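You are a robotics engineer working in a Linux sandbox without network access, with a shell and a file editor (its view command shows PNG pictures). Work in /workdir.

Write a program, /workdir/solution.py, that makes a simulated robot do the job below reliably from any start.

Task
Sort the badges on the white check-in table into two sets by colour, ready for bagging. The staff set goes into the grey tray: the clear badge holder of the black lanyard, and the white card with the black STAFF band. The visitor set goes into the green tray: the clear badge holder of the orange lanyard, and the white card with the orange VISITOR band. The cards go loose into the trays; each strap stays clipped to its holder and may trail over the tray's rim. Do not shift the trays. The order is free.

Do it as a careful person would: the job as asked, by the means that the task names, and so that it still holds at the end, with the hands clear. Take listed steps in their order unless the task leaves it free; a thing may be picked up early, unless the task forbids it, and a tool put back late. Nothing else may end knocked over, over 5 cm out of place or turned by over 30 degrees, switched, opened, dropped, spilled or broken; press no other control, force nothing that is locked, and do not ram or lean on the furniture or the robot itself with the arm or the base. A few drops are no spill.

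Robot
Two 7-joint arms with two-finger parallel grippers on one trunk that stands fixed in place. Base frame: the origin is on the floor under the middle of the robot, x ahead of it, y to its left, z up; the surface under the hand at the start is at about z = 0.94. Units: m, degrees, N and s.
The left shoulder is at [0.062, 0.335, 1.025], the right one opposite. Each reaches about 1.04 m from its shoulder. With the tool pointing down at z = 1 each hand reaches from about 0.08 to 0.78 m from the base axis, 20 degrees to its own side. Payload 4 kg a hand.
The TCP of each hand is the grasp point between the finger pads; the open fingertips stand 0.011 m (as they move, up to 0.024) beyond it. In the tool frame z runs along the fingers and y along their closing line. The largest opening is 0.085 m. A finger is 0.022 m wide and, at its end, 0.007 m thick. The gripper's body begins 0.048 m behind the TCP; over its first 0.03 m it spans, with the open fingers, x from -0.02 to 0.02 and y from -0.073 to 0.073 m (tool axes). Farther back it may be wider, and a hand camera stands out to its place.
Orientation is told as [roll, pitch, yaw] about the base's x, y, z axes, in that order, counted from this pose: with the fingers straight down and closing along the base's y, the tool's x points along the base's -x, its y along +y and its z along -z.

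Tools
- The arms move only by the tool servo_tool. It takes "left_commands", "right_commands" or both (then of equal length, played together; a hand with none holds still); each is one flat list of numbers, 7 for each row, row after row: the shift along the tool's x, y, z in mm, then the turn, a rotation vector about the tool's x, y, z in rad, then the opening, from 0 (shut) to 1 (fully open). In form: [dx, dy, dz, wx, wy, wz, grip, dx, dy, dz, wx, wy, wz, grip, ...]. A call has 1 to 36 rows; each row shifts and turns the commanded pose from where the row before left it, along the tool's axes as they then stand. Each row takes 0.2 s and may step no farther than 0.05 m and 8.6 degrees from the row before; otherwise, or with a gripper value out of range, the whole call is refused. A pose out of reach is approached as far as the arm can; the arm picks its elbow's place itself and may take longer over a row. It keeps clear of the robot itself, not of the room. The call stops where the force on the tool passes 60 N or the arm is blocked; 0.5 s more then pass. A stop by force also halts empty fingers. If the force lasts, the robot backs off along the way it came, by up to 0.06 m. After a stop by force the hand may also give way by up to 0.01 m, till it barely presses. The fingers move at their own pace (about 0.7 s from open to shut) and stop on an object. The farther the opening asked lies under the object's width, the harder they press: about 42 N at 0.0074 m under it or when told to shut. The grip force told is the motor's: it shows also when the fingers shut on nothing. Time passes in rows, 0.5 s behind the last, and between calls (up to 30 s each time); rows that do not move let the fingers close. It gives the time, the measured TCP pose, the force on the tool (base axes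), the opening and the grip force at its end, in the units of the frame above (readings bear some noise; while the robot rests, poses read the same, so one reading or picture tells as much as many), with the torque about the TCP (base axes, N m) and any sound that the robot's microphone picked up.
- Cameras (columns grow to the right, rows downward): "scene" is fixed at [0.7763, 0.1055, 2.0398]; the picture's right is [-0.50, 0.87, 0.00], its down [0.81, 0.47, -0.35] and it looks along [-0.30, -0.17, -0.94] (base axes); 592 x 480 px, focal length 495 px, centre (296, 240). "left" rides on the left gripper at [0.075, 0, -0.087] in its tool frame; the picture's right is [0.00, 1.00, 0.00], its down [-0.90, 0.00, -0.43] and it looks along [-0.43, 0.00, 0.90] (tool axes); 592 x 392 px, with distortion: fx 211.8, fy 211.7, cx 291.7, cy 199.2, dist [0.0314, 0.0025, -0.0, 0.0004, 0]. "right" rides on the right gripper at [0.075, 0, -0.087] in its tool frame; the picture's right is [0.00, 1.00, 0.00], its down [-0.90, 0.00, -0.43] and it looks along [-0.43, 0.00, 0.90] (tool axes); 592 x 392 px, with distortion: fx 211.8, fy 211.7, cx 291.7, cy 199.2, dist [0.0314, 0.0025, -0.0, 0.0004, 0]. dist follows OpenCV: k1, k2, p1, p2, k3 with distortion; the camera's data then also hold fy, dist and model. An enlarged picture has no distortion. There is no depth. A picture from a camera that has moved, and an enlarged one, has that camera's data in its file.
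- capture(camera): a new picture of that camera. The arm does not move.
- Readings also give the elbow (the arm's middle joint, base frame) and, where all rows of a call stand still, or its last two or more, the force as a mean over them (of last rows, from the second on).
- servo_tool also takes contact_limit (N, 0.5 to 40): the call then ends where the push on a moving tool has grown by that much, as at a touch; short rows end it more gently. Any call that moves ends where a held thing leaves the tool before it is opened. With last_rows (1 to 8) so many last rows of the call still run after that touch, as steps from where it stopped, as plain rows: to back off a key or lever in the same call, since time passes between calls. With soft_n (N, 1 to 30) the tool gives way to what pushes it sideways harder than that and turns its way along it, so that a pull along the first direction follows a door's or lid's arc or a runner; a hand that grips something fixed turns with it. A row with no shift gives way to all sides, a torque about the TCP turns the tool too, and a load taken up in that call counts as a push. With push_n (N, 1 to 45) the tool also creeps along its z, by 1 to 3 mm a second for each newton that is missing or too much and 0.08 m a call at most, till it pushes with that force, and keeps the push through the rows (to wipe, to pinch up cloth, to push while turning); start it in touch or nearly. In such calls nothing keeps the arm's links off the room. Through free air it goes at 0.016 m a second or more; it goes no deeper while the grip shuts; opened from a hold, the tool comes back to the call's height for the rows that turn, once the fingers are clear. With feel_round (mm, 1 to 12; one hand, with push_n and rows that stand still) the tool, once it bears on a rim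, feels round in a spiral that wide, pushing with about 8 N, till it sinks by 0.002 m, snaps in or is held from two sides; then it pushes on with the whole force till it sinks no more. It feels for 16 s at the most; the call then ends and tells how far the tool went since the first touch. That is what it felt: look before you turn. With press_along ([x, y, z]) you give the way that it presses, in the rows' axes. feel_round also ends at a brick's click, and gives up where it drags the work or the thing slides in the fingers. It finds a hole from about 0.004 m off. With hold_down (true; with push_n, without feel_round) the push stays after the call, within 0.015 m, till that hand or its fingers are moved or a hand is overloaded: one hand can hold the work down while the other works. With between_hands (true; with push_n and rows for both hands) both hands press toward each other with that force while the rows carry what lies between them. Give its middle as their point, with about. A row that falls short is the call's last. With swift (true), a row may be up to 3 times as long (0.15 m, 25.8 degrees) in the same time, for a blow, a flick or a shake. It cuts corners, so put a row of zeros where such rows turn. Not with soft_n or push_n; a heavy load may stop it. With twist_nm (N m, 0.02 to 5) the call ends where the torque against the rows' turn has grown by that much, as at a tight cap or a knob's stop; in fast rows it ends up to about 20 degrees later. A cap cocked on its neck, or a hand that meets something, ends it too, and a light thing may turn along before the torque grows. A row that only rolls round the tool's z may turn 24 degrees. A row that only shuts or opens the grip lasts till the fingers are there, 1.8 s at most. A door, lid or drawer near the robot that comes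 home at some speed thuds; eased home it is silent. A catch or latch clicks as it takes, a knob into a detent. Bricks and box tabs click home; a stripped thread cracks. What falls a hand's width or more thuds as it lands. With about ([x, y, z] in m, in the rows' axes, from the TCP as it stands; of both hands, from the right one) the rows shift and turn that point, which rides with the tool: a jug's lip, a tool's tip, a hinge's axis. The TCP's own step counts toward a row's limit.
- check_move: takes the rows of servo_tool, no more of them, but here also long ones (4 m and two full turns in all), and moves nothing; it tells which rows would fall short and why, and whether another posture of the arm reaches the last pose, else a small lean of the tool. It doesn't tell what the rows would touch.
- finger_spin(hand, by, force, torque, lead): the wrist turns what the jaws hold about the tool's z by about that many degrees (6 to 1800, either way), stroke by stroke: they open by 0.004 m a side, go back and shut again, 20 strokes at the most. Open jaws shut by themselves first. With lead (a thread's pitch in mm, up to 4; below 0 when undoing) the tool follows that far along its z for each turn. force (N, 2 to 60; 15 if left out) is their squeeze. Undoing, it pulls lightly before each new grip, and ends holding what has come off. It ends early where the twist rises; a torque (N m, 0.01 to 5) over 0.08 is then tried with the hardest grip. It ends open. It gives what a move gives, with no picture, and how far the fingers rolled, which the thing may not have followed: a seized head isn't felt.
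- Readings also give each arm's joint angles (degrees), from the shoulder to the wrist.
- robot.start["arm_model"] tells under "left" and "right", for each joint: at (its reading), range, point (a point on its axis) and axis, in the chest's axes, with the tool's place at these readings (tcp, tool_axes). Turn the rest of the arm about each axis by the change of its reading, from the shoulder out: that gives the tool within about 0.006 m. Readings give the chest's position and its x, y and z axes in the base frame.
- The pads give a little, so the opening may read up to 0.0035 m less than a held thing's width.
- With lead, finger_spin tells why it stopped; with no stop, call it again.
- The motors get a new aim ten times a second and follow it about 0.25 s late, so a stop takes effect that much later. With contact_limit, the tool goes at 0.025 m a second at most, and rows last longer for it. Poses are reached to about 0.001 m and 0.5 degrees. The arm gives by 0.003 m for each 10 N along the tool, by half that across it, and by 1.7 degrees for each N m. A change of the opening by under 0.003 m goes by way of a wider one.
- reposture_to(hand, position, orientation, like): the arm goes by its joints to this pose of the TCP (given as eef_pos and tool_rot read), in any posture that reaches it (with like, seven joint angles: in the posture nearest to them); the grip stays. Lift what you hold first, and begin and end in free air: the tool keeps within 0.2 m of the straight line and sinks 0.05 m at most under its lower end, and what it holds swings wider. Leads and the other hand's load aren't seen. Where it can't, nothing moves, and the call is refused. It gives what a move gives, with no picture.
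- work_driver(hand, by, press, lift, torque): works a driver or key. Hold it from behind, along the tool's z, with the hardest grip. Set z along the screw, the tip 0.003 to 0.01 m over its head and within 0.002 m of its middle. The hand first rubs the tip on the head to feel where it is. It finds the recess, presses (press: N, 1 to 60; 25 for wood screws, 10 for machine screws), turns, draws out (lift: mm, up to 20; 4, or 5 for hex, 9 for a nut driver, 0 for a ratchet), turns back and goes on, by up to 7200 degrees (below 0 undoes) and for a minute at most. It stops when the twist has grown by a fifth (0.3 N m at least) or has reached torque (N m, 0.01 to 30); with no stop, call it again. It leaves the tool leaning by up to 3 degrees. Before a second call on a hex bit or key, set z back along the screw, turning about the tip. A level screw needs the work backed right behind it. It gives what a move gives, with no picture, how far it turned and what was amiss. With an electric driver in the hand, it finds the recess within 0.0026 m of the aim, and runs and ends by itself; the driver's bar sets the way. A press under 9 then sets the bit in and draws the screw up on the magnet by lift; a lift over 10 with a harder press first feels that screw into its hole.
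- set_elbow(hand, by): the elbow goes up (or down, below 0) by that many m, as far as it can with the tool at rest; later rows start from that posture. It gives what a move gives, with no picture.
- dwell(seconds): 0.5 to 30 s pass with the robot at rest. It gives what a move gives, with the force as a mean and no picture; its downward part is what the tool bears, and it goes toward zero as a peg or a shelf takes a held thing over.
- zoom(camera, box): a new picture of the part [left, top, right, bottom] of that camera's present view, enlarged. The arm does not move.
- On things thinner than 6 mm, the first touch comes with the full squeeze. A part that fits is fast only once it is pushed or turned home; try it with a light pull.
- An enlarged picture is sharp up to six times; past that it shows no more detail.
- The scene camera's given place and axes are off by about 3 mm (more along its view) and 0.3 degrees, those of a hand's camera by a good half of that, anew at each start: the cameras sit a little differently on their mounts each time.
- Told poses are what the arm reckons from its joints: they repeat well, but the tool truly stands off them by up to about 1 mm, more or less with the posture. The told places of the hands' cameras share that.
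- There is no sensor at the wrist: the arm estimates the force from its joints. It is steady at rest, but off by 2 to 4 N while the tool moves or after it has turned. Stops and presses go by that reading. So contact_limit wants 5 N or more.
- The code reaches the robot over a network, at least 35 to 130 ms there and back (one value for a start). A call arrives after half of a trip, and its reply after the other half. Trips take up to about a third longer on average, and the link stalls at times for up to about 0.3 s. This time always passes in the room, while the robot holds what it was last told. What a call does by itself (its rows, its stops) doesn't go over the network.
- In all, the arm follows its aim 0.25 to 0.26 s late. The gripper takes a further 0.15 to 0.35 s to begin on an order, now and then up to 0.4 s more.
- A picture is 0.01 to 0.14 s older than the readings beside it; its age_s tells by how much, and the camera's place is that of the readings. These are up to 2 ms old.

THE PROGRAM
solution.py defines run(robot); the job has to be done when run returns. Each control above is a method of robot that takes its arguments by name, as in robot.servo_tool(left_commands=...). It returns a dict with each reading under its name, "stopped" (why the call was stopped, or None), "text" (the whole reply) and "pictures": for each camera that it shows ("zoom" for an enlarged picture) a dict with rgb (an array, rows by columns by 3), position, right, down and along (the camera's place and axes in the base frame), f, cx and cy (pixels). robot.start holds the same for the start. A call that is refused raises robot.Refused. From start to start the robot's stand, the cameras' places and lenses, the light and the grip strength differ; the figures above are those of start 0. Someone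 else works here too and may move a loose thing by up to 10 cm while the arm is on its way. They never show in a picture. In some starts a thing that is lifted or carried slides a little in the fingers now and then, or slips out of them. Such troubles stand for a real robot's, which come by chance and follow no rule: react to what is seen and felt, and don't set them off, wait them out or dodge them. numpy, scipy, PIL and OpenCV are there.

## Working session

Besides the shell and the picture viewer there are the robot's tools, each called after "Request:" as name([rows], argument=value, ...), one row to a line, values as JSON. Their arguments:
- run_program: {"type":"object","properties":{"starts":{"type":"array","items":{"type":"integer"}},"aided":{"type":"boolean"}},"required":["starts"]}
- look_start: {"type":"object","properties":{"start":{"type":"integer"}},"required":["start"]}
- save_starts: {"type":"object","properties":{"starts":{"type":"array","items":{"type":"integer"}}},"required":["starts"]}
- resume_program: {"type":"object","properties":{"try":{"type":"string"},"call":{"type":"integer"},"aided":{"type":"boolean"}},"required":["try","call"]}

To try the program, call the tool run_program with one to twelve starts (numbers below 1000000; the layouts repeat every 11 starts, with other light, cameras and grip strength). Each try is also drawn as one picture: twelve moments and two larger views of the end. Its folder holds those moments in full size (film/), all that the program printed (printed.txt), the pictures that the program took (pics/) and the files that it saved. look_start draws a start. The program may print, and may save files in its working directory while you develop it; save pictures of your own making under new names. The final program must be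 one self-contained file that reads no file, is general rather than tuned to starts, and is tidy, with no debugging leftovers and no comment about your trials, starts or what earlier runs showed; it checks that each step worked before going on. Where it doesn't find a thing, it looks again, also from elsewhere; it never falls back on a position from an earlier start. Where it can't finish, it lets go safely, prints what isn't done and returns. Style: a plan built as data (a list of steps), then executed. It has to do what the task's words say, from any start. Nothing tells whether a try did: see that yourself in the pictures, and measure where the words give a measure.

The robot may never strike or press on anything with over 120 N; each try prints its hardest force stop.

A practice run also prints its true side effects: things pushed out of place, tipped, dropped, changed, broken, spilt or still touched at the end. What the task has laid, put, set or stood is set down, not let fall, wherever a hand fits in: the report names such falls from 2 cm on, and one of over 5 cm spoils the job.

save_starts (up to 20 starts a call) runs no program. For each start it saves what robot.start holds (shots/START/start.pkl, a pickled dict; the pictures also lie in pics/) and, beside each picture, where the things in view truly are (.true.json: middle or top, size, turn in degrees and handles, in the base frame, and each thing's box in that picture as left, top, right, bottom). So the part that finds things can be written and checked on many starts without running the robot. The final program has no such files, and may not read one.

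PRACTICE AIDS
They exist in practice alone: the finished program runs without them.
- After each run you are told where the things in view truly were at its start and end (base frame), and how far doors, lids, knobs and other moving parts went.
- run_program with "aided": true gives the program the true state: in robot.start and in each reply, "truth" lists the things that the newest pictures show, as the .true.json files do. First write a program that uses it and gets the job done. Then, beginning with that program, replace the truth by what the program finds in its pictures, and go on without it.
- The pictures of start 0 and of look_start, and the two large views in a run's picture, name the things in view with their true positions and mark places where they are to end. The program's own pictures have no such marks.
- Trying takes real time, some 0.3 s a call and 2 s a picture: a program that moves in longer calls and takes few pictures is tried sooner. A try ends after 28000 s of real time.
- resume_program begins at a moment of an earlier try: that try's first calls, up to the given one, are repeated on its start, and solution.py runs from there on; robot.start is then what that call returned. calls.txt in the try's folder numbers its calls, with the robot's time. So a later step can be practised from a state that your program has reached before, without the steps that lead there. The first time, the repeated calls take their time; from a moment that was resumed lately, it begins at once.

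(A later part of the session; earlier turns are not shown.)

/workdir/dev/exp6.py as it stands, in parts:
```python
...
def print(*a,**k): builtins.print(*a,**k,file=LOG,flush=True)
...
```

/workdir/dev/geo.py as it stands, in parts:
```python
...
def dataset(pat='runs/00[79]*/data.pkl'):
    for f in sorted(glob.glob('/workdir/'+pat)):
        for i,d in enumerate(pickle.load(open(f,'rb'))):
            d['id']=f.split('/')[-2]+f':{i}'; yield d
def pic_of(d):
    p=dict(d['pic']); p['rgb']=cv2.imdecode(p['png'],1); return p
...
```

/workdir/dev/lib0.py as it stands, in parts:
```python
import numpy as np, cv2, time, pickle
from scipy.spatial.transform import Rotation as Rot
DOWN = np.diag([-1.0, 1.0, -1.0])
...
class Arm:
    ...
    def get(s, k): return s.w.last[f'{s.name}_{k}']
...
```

View /workdir/viz/s.png

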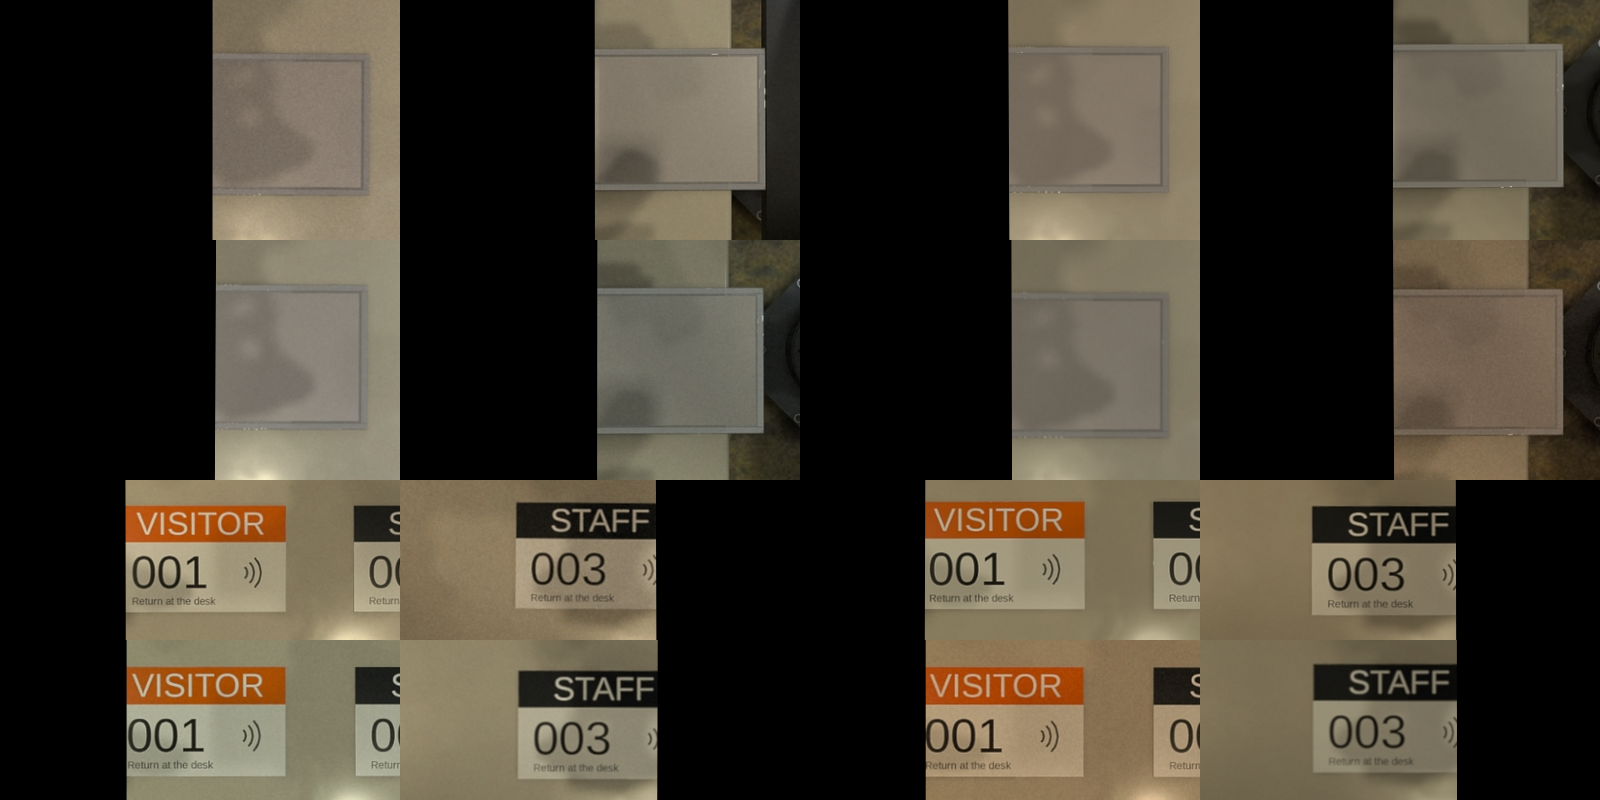

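View /workdir/viz/t.png

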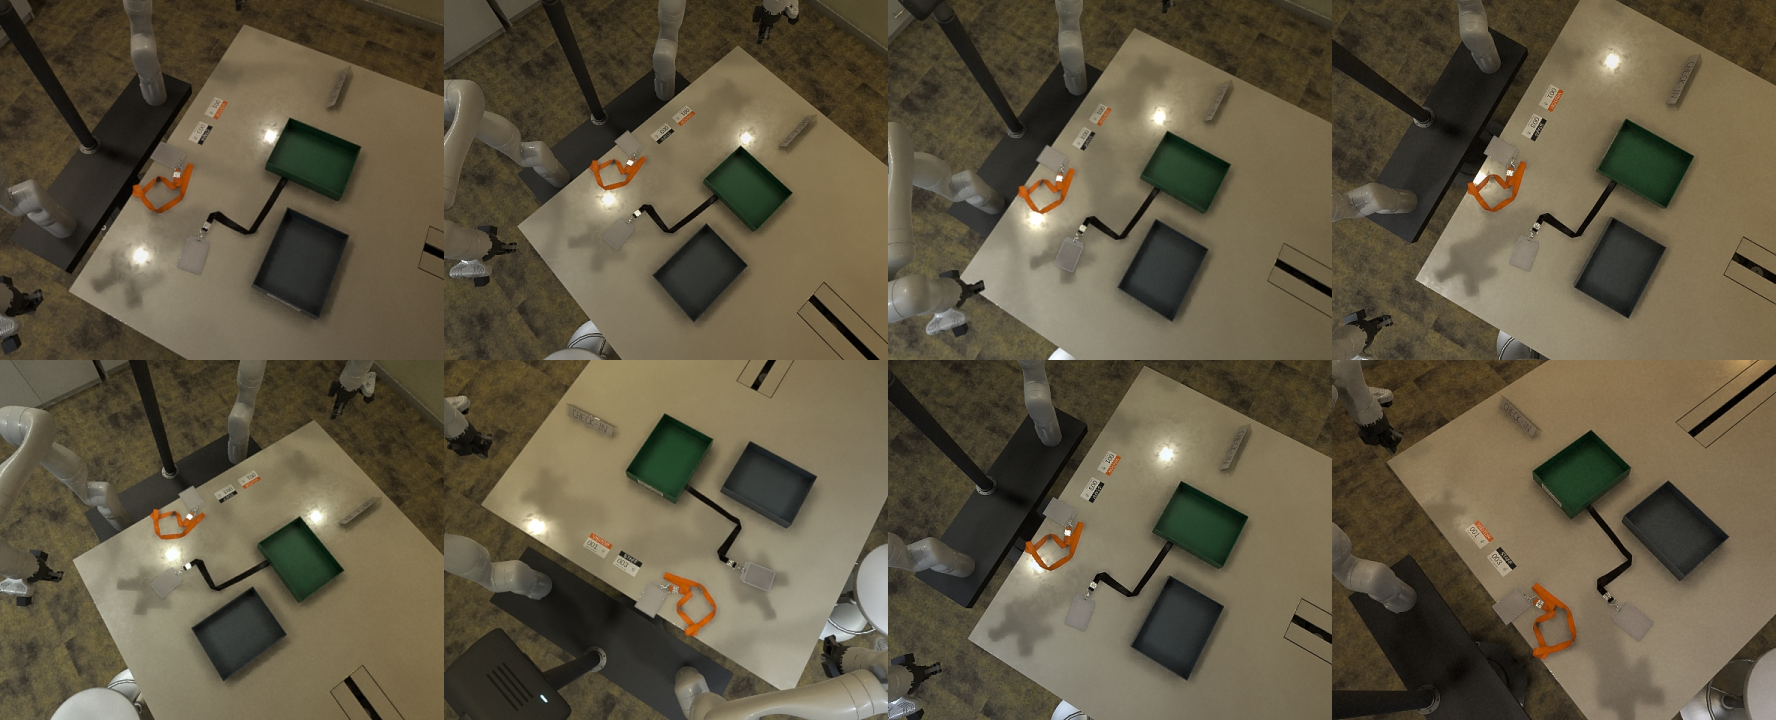

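```bash
mkdir -p /workdir/src && cd /workdir && cat > src/a_head.py <<'EOF'
"""Sorts the staff and the visitor badge set into their trays.

The scene camera finds the things and the hand camera aims each grip. A holder is taken by its
sides where it lies. A card is too thin for a firm grip on the table, so the fingertips first
move it until it juts out over the table's edge, and it is taken by its sides there.
Lengths are in m, angles in degrees and forces in N, unless a name says otherwise.
"""
from collections import namedtuple
from itertools import product

import cv2
import numpy as np
from scipy.optimize import least_squares
from scipy.spatial.transform import Rotation

Item = namedtuple("Item", "name kind colour tray")
ITEMS = [
    Item("STAFF card", "card", "black", "grey"),
    Item("VISITOR card", "card", "orange", "green"),
    Item("holder of the black lanyard", "holder", "black", "grey"),
    Item("holder of the orange lanyard", "holder", "orange", "green"),
]

TABLE_Z = 0.94
FLOOR_Z = TABLE_Z + 0.003
RIM_Z = TABLE_Z + 0.05
HALF_SIZE = {"card": (0.0428, 0.027), "holder": (0.052, 0.036), "tray": (0.13, 0.10)}
THICKNESS = {"card": 0.001, "holder": 0.003}


class Setback(Exception):
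    """A step did not work out; the hand has to withdraw and look again."""


# ---------------------------------------------------------------- plane geometry

def wrap(angle):
    return (angle + 180.0) % 360.0 - 180.0


def unit(angle):
    return np.array([np.cos(np.radians(angle)), np.sin(np.radians(angle))])


def bearing(vector):
    return float(np.degrees(np.arctan2(vector[1], vector[0])))


def grid(first, second):
    return np.stack(np.meshgrid(first, second, indexing="ij"), -1)


def lattice(u_from, u_to, v_from, v_to, step=0.002):
    return grid(np.arange(u_from, u_to + 1e-9, step), np.arange(v_from, v_to + 1e-9, step))


def corners(kind):
    return np.array([[1, 1], [-1, 1], [-1, -1], [1, -1]]) * HALF_SIZE[kind]


class Frame:
    """A place and a direction on the table: u runs along the direction, v to its left."""

    def __init__(self, xy, yaw):
        self.xy, self.yaw = np.array(xy, float), float(wrap(yaw))
        self.axes = np.array([unit(yaw), unit(yaw + 90)])

    def to_base(self, uv):
        return self.xy + np.asarray(uv) @ self.axes

    def to_local(self, xy):
        return (np.asarray(xy) - self.xy) @ self.axes.T

    def moved(self, u=0.0, v=0.0, turn=0.0):
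        return Frame(self.to_base([u, v]), self.yaw + turn)

    def outside(self, kind, xy):
        """How far points lie outside the outline of such a thing here; below 0 inside it."""
        return (np.abs(self.to_local(xy)) - HALF_SIZE[kind]).max(-1)


EOF
cat > src/b_vision.py <<'EOF'
# ---------------------------------------------------------------- vision

Thing = namedtuple("Thing", "kind frame score scale orangeness")
LIGHT, BLUE, RED, SEEN = range(4)


def log_colours(picture):
    return np.log(np.asarray(picture["rgb"], np.float32) + 8)


def table_colour(picture):
    """The table is the bulk of a picture's bright part."""
    colours = log_colours(picture)[::3, ::3].reshape(-1, 3)
    light = colours.mean(1)
    return np.median(colours[light > np.percentile(light, 90) - 0.4], 0)


class View:
    """A picture as lightness, blueness and redness relative to the table's colour."""

    def __init__(self, picture, table=None):
        self.picture = picture
        self.table = table_colour(picture) if table is None else table
        r, g, b = np.moveaxis(log_colours(picture) - self.table, -1, 0)
        self.channels = np.dstack([(r + g + b) / 3, b - (r + g) / 2, r - g, np.ones_like(r)])
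        self.eye = np.array(picture["position"], float)

    def pixels(self, xy, z):
        camera = self.picture
        rays = np.concatenate([xy, np.full(np.shape(xy)[:-1] + (1,), z)], -1) - self.eye
        depth = np.maximum(rays @ camera["along"], 1e-3)
        x, y = rays @ camera["right"] / depth, rays @ camera["down"] / depth
        if camera.get("dist") is not None:
            k1, k2, p1, p2, k3 = camera["dist"]
            r2 = x * x + y * y
            gain = 1 + r2 * (k1 + r2 * (k2 + r2 * k3))
            x, y = (x * gain + 2 * p1 * x * y + p2 * (r2 + 2 * x * x),
                    y * gain + 2 * p2 * x * y + p1 * (r2 + 2 * y * y))
        return np.stack([camera["cx"] + camera["f"] * x,
                         camera["cy"] + camera.get("fy", camera["f"]) * y], -1)

    def sample(self, xy, z):
        """The channels at a grid of points at height z; all zero outside the picture."""
        where = np.clip(self.pixels(xy, z) - 0.5, -9, 9999).astype(np.float32)
        return cv2.remap(self.channels, where, None, cv2.INTER_LINEAR)


def is_orange(colour):
    return (colour[..., RED] > 0.3) & (colour[..., BLUE] < -0.25)


def is_green(colour):
    return colour[..., RED] < -0.42


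def is_black(colour):
    return (colour[..., LIGHT] < -0.8) & ~is_green(colour) & ~is_orange(colour)


def is_grey(colour):
    return (colour[..., LIGHT] < -0.45) & (colour[..., BLUE] > 0.14) & ~is_green(colour)


def ramp(value, low, high):
    return np.clip((value - low) / (high - low), 0, 1)


class BoxMeans:
    """Mean colour of a box (in mm) laid round each cell of a top view at once."""
    REACH_MM = 60

    def __init__(self, top, cell_mm):
        self.sums, self.cell_mm = cv2.integral(top, sdepth=cv2.CV_32F), cell_mm
        self.border = round(self.REACH_MM / cell_mm)
        self.shape = [size - 2 * self.border for size in self.sums.shape[:2]]

    def __call__(self, u_span, v_span):
        (u0, u1), (v0, v1) = (sorted(self.border + round(end / self.cell_mm) for end in span)
                              for span in (u_span, v_span))
        a, b, c, d = (self.sums[u:u + self.shape[0], v:v + self.shape[1]]
                      for u, v in ((u1, v1), (u0, v1), (u1, v0), (u0, v0)))
        return (a - b - c + d) / ((u1 - u0) * (v1 - v0))

    def across_side(self, u_span, v, depth):
        """The colours just inside and just outside a stretch of a long side."""
        out = np.sign(v) * depth
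        return self(u_span, (v - out, v)), self(u_span, (v, v + out))

    def across_end(self, u, v_span, depth):
        out = np.sign(u) * depth
        return self((u - out, u), v_span), self((u, u + out), v_span)


def holder_score(mean):
    """Clear plastic: bluer than the table, lighter than a tray, and so all round its outline."""
    def plastic(colour):
        return (ramp(colour[..., BLUE], 0.01, 0.06) * ramp(colour[..., LIGHT], -0.85, -0.65)
                * (np.abs(colour[..., RED]) < 0.25))

    outline = [mean.across_side(u, v, 6) for u in ((-48, -16), (-16, 16), (16, 48)) for v in (-36, 36)]
    outline += [mean.across_end(u, v, 6) for u in (-52, 52) for v in ((-32, -4), (4, 32))]
    edges = [plastic(inner) * np.maximum(ramp((inner - outer)[..., BLUE], 0.015, 0.085),
                                         ramp((inner - outer)[..., LIGHT], 0.2, 0.5))
             for inner, outer in outline]
    face = [plastic(mean(u, v)) for u in ((-44, -16), (-16, 16), (16, 44)) for v in ((-28, 0), (0, 28))]
    return np.mean(edges, 0) * ramp(np.mean(face, 0), 0.1, 0.6)


def card_score(mean):
    """A white rectangle with a number and, along its +v side, a band with lettering."""
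    def white(colour):
        return colour[..., LIGHT] + colour[..., BLUE] * 2 / 3

    thirds = ((-42, -14), (-14, 14), (14, 42))
    band = [ramp(white(mean(u, (0, 6)) - mean(u, (8, 26))), 0.1, 0.45) for u in thirds]
    plain = [mean.across_side(u, -27, 4) for u in thirds] + [mean.across_end(u, (-26, 6), 4) for u in (-43, 43)]
    dyed = [mean.across_side((-42, 42), 27, 4)] + [mean.across_end(u, (8, 26), 4) for u in (-43, 43)]
    edges = [ramp(white(inner - outer), 0.01, 0.09) for inner, outer in plain]
    edges += [ramp(np.abs(inner - outer)[..., :SEEN].max(-1), 0.08, 0.3) for inner, outer in dyed]
    band_ends = np.maximum(white(mean((-42, -34), (10, 24))), white(mean((34, 42), (10, 24))))
    lettering = ramp(white(mean((-24, 24), (12, 22))) - band_ends, 0.03, 0.2)
    number = ramp(white(mean((6, 20), (-18, 4)) - mean((-36, 2), (-16, 0))), 0.02, 0.1)
    return np.mean(band, 0) * np.mean(edges, 0) * (2 + lettering + number) / 4


SCORES = {"card": card_score, "holder": holder_score}


def score_at(view, kind, frame, z):
    cells = (np.arange(2 * BoxMeans.REACH_MM) + 0.5 - BoxMeans.REACH_MM) / 1000
    return float(SCORES[kind](BoxMeans(view.sample(frame.to_base(grid(cells, cells)), z), 1))[0, 0])


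def rough_places(view, kind, area, z, yaws):
    """The best few places for such a thing among the points of an area, in any of these turns."""
    cell, border, found = 0.002, BoxMeans.REACH_MM / 1000, []
    for yaw in yaws:
        turned = Frame([0, 0], yaw)
        low, high = turned.to_local(area).min(0), turned.to_local(area).max(0)
        cells = [np.arange(a - border, b + border + cell, cell) + cell / 2 for a, b in zip(low, high)]
        score = SCORES[kind](BoxMeans(view.sample(turned.to_base(grid(*cells)), z), 1000 * cell))
        score = cv2.blur(score.astype(np.float32), (3, 3))
        peaks = (score > 0.33) & (score == cv2.dilate(score, np.ones((15, 15))))
        found += [(score[tuple(at)], Frame(turned.to_base(low + at * cell), yaw)) for at in np.argwhere(peaks)]
    places = []
    for _, frame in sorted(found, key=lambda entry: -entry[0]):
        if all(np.linalg.norm(frame.xy - other.xy) > 0.02 for other in places):
            places.append(frame)
    return places[:6]


def fit_outline(view, kind, frame, z):
    """Snaps a rough place to the outline in the picture; also gives its apparent scale."""
    half, scale = np.array(HALF_SIZE[kind]), 1.0
    across = np.arange(-24, 25) * 0.00025
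    step = np.r_[np.ones(6), 0, -np.ones(6)]
    for _ in range(3):
        rows, shifts = [], []
        for axis, sign, part in product((0, 1), (-1, 1), (-0.72, -0.36, 0, 0.36, 0.72)):
            normal, tangent = sign * np.eye(2)[axis], np.eye(2)[1 - axis]
            middle = (normal + part * tangent) * half * scale
            stretch = grid(across, np.linspace(-0.18, 0.18, 16) * half[1 - axis]) @ [normal, tangent]
            profile = view.sample(frame.to_base(middle + stretch), z).mean(1)
            if profile[:, SEEN].min() > 0.99:
                profile = profile * [1, 3, 1, 0]
                contrast = profile[:12].mean(0) - profile[-12:].mean(0)
                shifts.append(across[6 + np.argmax(np.correlate(profile @ contrast, step))])
                rows.append([*normal, middle[0] * normal[1] - middle[1] * normal[0], middle @ normal])
        if len(rows) < 10:
            break
        du, dv, turn, growth = least_squares(
            lambda p: np.r_[np.array(rows) @ p - shifts, 0.005 * p[3]], np.zeros(4),
            loss="soft_l1", f_scale=0.0003, x_scale=[1, 1, 25, 25], gtol=1e-12).x
        frame, scale = frame.moved(du, dv, np.degrees(turn)), scale * (1 + growth)
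    return frame, scale


def strap_at(view, frame, z):
    """Share of orange and of black strap at the crimp, for a hook at the frame's -u end."""
    best = (0.0, 0.0, 0.0)
    for swing in range(-80, 81, 8):
        ray = view.sample(frame.moved(-0.045, turn=180 + swing).to_base(lattice(0, 0.08, -0.007, 0.007, 0.001)), z)
        hook = ramp(np.abs(np.diff(ray[2:26, ::2, LIGHT], axis=1)).mean(), 0.0, 0.25)
        orange, black = ((mask[34:40].mean() + mask[60:76].mean() - mask[8:28].mean()) / 2
                         for mask in (is_orange(ray), is_black(ray)))
        best = max(best, (2 * hook + max(orange, black), orange, black))
    return best


def describe(view, kind, frame, z):
    """The thing at about this place; a holder's u points away from its hook."""
    frame, scale = fit_outline(view, kind, frame, z)
    if kind == "card":
        band = view.sample(frame.to_base(lattice(-0.04, 0.04, 0.01, 0.024)), z)
        orangeness = np.median(band[..., RED]) - 0.15
    else:
        (_, orange, black), frame = max(((strap_at(view, end, z), end) for end in (frame, frame.moved(turn=180))),
                                        key=lambda entry: entry[0])
        orangeness = orange - max(black, 0.1)
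    return Thing(kind, frame, score_at(view, kind, frame, z), scale, orangeness)


def distinct(things):
    kept = []
    for thing in sorted(things, key=lambda thing: abs(thing.scale - 1) - thing.score):
        if thing.score > 0.55 and all(other.kind != thing.kind
                                      or np.linalg.norm(thing.frame.xy - other.frame.xy) > 0.04 for other in kept):
            kept.append(thing)
    return kept


def find_things(view, kind, area, surface, yaws=None):
    """The cards or holders whose middles lie in an area (a set of points), best first."""
    z = surface + THICKNESS[kind]
    area = area[view.sample(area, z)[..., SEEN] > 0.99]
    if not len(area):
        return []
    if yaws is None:
        yaws = np.arange(0, 360 if kind == "card" else 180, 7.5)
    return distinct(describe(view, kind, frame, z) for frame in rough_places(view, kind, area, z, yaws))


def find_tray(view, colour):
    """Fits a tray's silhouette to a patch of its colour; gives its frame or None."""
    cell = 0.002
    points = lattice(0.2, 1.25, -0.7, 0.7, cell)
    top = cv2.blur(view.sample(points, RIM_Z), (3, 3))
    mask = (is_green if colour == "green" else is_grey)(top).astype(np.uint8)
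    mask = cv2.morphologyEx(mask, cv2.MORPH_CLOSE, np.ones((3, 3)))
    cv2.drawContours(mask, cv2.findContours(mask, cv2.RETR_EXTERNAL, cv2.CHAIN_APPROX_NONE)[0], -1, 1, -1)
    mask = cv2.morphologyEx(mask, cv2.MORPH_OPEN, cv2.getStructuringElement(cv2.MORPH_ELLIPSE, (15, 15)))
    well_seen = cv2.erode(top[..., SEEN], np.ones((7, 7))) > 0.99
    shrink = (view.eye[2] - RIM_Z) / (view.eye[2] - TABLE_Z)

    def misfit(pose, outline):
        rim = Frame(pose[:2], pose[2]).to_base(corners("tray"))
        foot = view.eye[:2] + (rim - view.eye[:2]) * shrink
        hull = ConvexHull(np.vstack([rim, foot])).equations
        return (outline @ hull[:, :2].T + hull[:, 2]).max(1)

    best, most = None, 0.42
    for contour in cv2.findContours(mask, cv2.RETR_EXTERNAL, cv2.CHAIN_APPROX_NONE)[0]:
        columns, rows = contour[::2, 0].T
        outline = points[rows, columns][well_seen[rows, columns]]
        if not 0.025 < cv2.contourArea(contour) * cell ** 2 < 0.085 or len(outline) < 80:
            continue
        middle, _, yaw = cv2.minAreaRect(outline.astype(np.float32))
        for turn in (0, 90):
            fit = least_squares(misfit, [*middle, yaw + turn], args=(outline,), loss="cauchy",
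                                f_scale=0.003, x_scale=[1, 1, 500])
            matched = np.sum(np.abs(fit.fun) < 0.005) * 2 * cell
            if matched > most and np.mean(fit.fun > 0.015) < 0.15:
                best, most = Frame(fit.x[:2], fit.x[2]), matched
    return best


def find_edge(view, guess, depth, length):
    """The table's edge near a guess, as a frame whose u points onto the table; or None."""
    points = grid(np.arange(-depth - 0.01, depth + 0.01, 0.0005), np.linspace(-length, length, 80))
    top = view.sample(guess.to_base(points), TABLE_Z)
    light = np.clip(top[..., LIGHT], -0.9, 0.1)
    rise = cv2.filter2D(light, -1, np.r_[-np.ones(8), 0, np.ones(8)][:, None] / 8)
    usable = ((top[..., SEEN] > 0.99) & ~is_orange(top)).astype(np.uint8)
    rise *= cv2.erode(usable, np.ones((21, 1)), borderValue=0)
    marks = points[(rise > 0.15) & (rise == cv2.dilate(rise, np.ones((41, 1))))]
    best = np.zeros(len(marks), bool)
    for slope in np.arange(-0.4, 0.4, 0.005) if len(marks) else ():
        offset = marks[:, 0] - slope * marks[:, 1]
        near = np.abs(offset[:, None] - offset) < 0.002
        best = max(best, near[near.sum(1).argmax()], key=np.sum)
    if best.sum() < 24:
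        return None
    slope, offset = np.polyfit(marks[best, 1], marks[best, 0], 1)
    return guess.moved(offset, turn=-np.degrees(np.arctan(slope)))


EOF
sed -i 's/from scipy.spatial.transform/from scipy.spatial import ConvexHull\nfrom scipy.spatial.transform/' src/a_head.py
cat > dev/tv.py <<'EOF'
import sys,time; sys.path.insert(0,'/workdir/dev')
from geo import dataset,pic_of
exec(open('/workdir/src/a_head.py').read()+open('/workdir/src/b_vision.py').read())
AREA=lattice(0.12,1.1,-0.55,0.55,0.02)
def zoom_view(base,pic):
    k=pic['f']/base.picture['f']; H,W=pic['rgb'].shape[:2]
    x0=base.picture['cx']-pic['cx']/k; y0=base.picture['cy']-pic['cy']/k
    crop=log_colours(base.picture)[max(0,round(y0)):round(y0+H/k),max(0,round(x0)):round(x0+W/k)]
    small=cv2.resize(log_colours(pic),crop.shape[1::-1],interpolation=cv2.INTER_AREA)
    b=crop.mean(2)>=np.median(crop.mean(2))
    return View(pic,base.table+np.median((small-crop)[b],0))
def views(pat,tags):
    for d in dataset(pat):
        if d['tag'].endswith('tile'):
            if d['tag'] in tags: yield d,zoom_view(base,pic_of(d)),bt
        elif d['tag'].endswith('scene') or d['tag'] in tags:
            v=View(pic_of(d))
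            if d['tag'].endswith('scene'): base=v; bt=d['truth']
            if d['tag'] in tags: yield d,v,d['truth']
if __name__=='__main__':
  if sys.argv[1]=='tray':
    for d,v,tr in views(sys.argv[2],sys.argv[3:]):
        out=[];t0=time.time()
        for col,nm in(('green','returns'),('grey','packed')):
            f=find_tray(v,col); t=[t for t in tr if nm in t['name']][0]
            out.append(None if f is None else (np.round((f.xy-t['centre'][:2])*1000).tolist(),round((f.yaw-t['yaw'])%180-90,1)))
        e=find_edge(v,Frame([0.3,0],0),0.2,0.4)
        print(d['id'],out,e and (round(e.xy[0],4),round(e.yaw,1)),round(time.time()-t0,1))
  else:
    for d,v,tr in views(sys.argv[2],sys.argv[3:]):
        out=[];t0=time.time()
        for kind in('card','holder'):
            T=[t for t in tr if kind in t['name']]
            A=AREA if 'tile' in d['tag'] or 'scene' in d['tag'] else lattice(-0.15,0.15,-0.15,0.15,0.02)+v.eye[:2]
            F=find_things(v,kind,A,TABLE_Z); used=set()
            for t in T:
                m=[i for i,f in enumerate(F) if np.linalg.norm(f.frame.xy-t['centre'][:2])<0.02]
                vis=v.sample(Frame(t['centre'][:2],t['yaw']).to_base(corners(kind)*1.15)[None],0.94)[...,SEEN].min()>0.99 and np.abs(np.array(t['centre'][:2])-A).max(-1).min()<0.02
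                if m:
                    f=F[m[0]]; used.add(m[0])
                    out.append(f"{t['name'][:4]}{'' if vis else '~'} {np.round((f.frame.xy-t['centre'][:2])*1000,0).astype(int).tolist()} {wrap(f.frame.yaw-t['yaw']):.0f} s{f.score:.2f} k{f.scale:.2f} o{f.orangeness:.2f}")
                elif vis: out.append('MISS '+t['name'])
            out+=[f'FALSE {kind} {np.round(f.frame.xy,2)} {f.score:.2f} k{f.scale:.2f}' for i,f in enumerate(F) if i not in used]
        if out: print(d['id'][4:],' | '.join(out),round(time.time()-t0,1))
EOF
python3 dev/tv.py tray 'runs/00[79]*/data.pkl' first:scene; python3 dev/tv.py x 'runs/009*[456]/data.pkl' first:tile hover
```

```text
007_start2:3 [([-10.0, -6.0], -0.3), ([-9.0, -2.0], -0.1)] (np.float64(0.293), -0.1) 0.2
009_start10:3 [([-4.0, -8.0], -0.1), ([-2.0, -5.0], 0.2)] (np.float64(0.2995), -0.2) 0.1
009_start11:3 [([-0.0, 0.0], 0.1), ([-0.0, 1.0], -0.1)] (np.float64(0.197), -0.1) 0.1
009_start4:3 [([-1.0, -6.0], 0.3), ([4.0, -1.0], 0.0)] (np.float64(0.2031), -0.0) 0.1
009_start5:3 [([-9.0, 9.0], -0.1), ([-7.0, 12.0], 0.3)] (np.float64(0.2953), 0.2) 0.1
009_start6:3 [([-1.0, 0.0], 0.1), ([-2.0, 3.0], 0.3)] (np.float64(0.1943), 0.1) 0.1
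009_start7:3 [([4.0, 2.0], 0.2), ([7.0, 5.0], 0.0)] (np.float64(0.2079), -0.0) 0.2
009_start8:3 [([-1.0, 4.0], 0.1), ([3.0, 5.0], 0.0)] (np.float64(0.3003), 0.1) 0.2
009_start9:3 [([-0.0, -8.0], 0.2), ([2.0, -5.0], 0.2)] (np.float64(0.3037), -0.0) 0.2
start4:4 acce [3, -2] 0 s1.00 k0.99 o-0.20 | acce [3, -3] 0 s1.00 k0.99 o0.27 | oran [3, -3] -180 s0.92 k1.01 o-0.76 6.1
start4:5 long [4, -2] 0 s0.99 k1.00 o-0.72 | FALSE holder [ 0.01 -0.34] 0.56 k1.04 6.1
start4:8 acce [0, 2] 0 s1.00 k0.98 o-0.22 | acce [0, -1] 0 s1.00 k0.98 o0.41 1.9
start4:19 acce [2, 0] -1 s1.00 k0.97 o-0.21 1.8
start4:30 long [-2, -3] -0 s0.86 k0.98 o-0.93 2.5
start4:41 FALSE card [ 0.25 -0.22] 0.78 k0.99 | FALSE card [ 0.22 -0.18] 0.58 k1.03 | oran [-1, 0] 1 s1.00 k0.98 o0.74 2.4
start5:4 acce [-6, 10] 0 s1.00 k0.99 o-0.21 | acce~ [-6, 10] 0 s1.00 k0.99 o0.37 | FALSE card [0.38 0.21] 0.74 k0.99 | FALSE card [ 0.37 -0.04] 0.56 k1.07 | oran [-5, 10] -180 s0.92 k1.00 o-0.78 5.7
start5:5 FALSE card [ 0.35 -0.11] 0.71 k1.09 | long [-4, 11] 0 s0.88 k1.00 o-0.81 | FALSE holder [ 0.01 -0.35] 0.63 k0.98 | FALSE holder [ 0.7  -0.52] 0.59 k1.05 | FALSE holder [ 0.38 -0.09] 0.57 k1.07 6.9
start5:6 acce~ [-6, 11] 0 s1.00 k0.99 o0.38 8.5
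start5:8 acce [2, 1] 0 s1.00 k0.99 o-0.21 | acce [2, 1] 0 s1.00 k0.98 o0.41 | FALSE card [0.39 0.2 ] 0.80 k1.00 2.2
start5:19 acce [0, 1] 0 s1.00 k1.00 o-0.21 | FALSE card [0.44 0.12] 0.55 k1.00 2.1
start5:30 long [0, -1] -0 s0.89 k1.01 o-1.00 1.8
start5:41 FALSE card [ 0.36 -0.13] 0.65 k0.95 | oran [0, -1] -180 s1.00 k0.99 o-0.75 2.2
start6:4 acce~ [-5, 4] 0 s0.66 k1.00 o-0.22 | FALSE card [ 0.31 -0.15] 0.69 k1.06 | oran [-5, 3] -180 s0.89 k1.01 o-0.75 4.9
start6:5 long [-3, 2] 0 s0.77 k1.01 o-0.54 7.4
start6:6 acce [-5, 3] 0 s1.00 k1.00 o-0.22 | acce [-6, 4] 0 s1.00 k1.00 o0.26 | FALSE card [0.28 0.15] 0.60 k1.06 6.7
start6:8 acce [-1, -2] 0 s1.00 k1.01 o-0.22 | acce [-1, -1] 0 s1.00 k1.00 o0.38 | FALSE card [0.29 0.14] 0.86 k1.00 1.9
start6:19 acce [1, 0] -0 s1.00 k0.99 o-0.21 1.5
start6:29 acce [0, 0] -0 s1.00 k1.01 o-0.21 | FALSE card [ 0.65 -0.16] 0.56 k1.04 1.7
start6:40 long [-1, -1] 0 s0.96 k0.99 o-0.99 1.4
start6:50 long [-1, -1] 0 s0.96 k1.00 o-1.00 1.3
start6:60 long [-1, -1] 0 s0.97 k1.00 o-0.97 1.3
start6:71 oran [0, 0] -179 s0.99 k1.01 o-0.75 1.9
```

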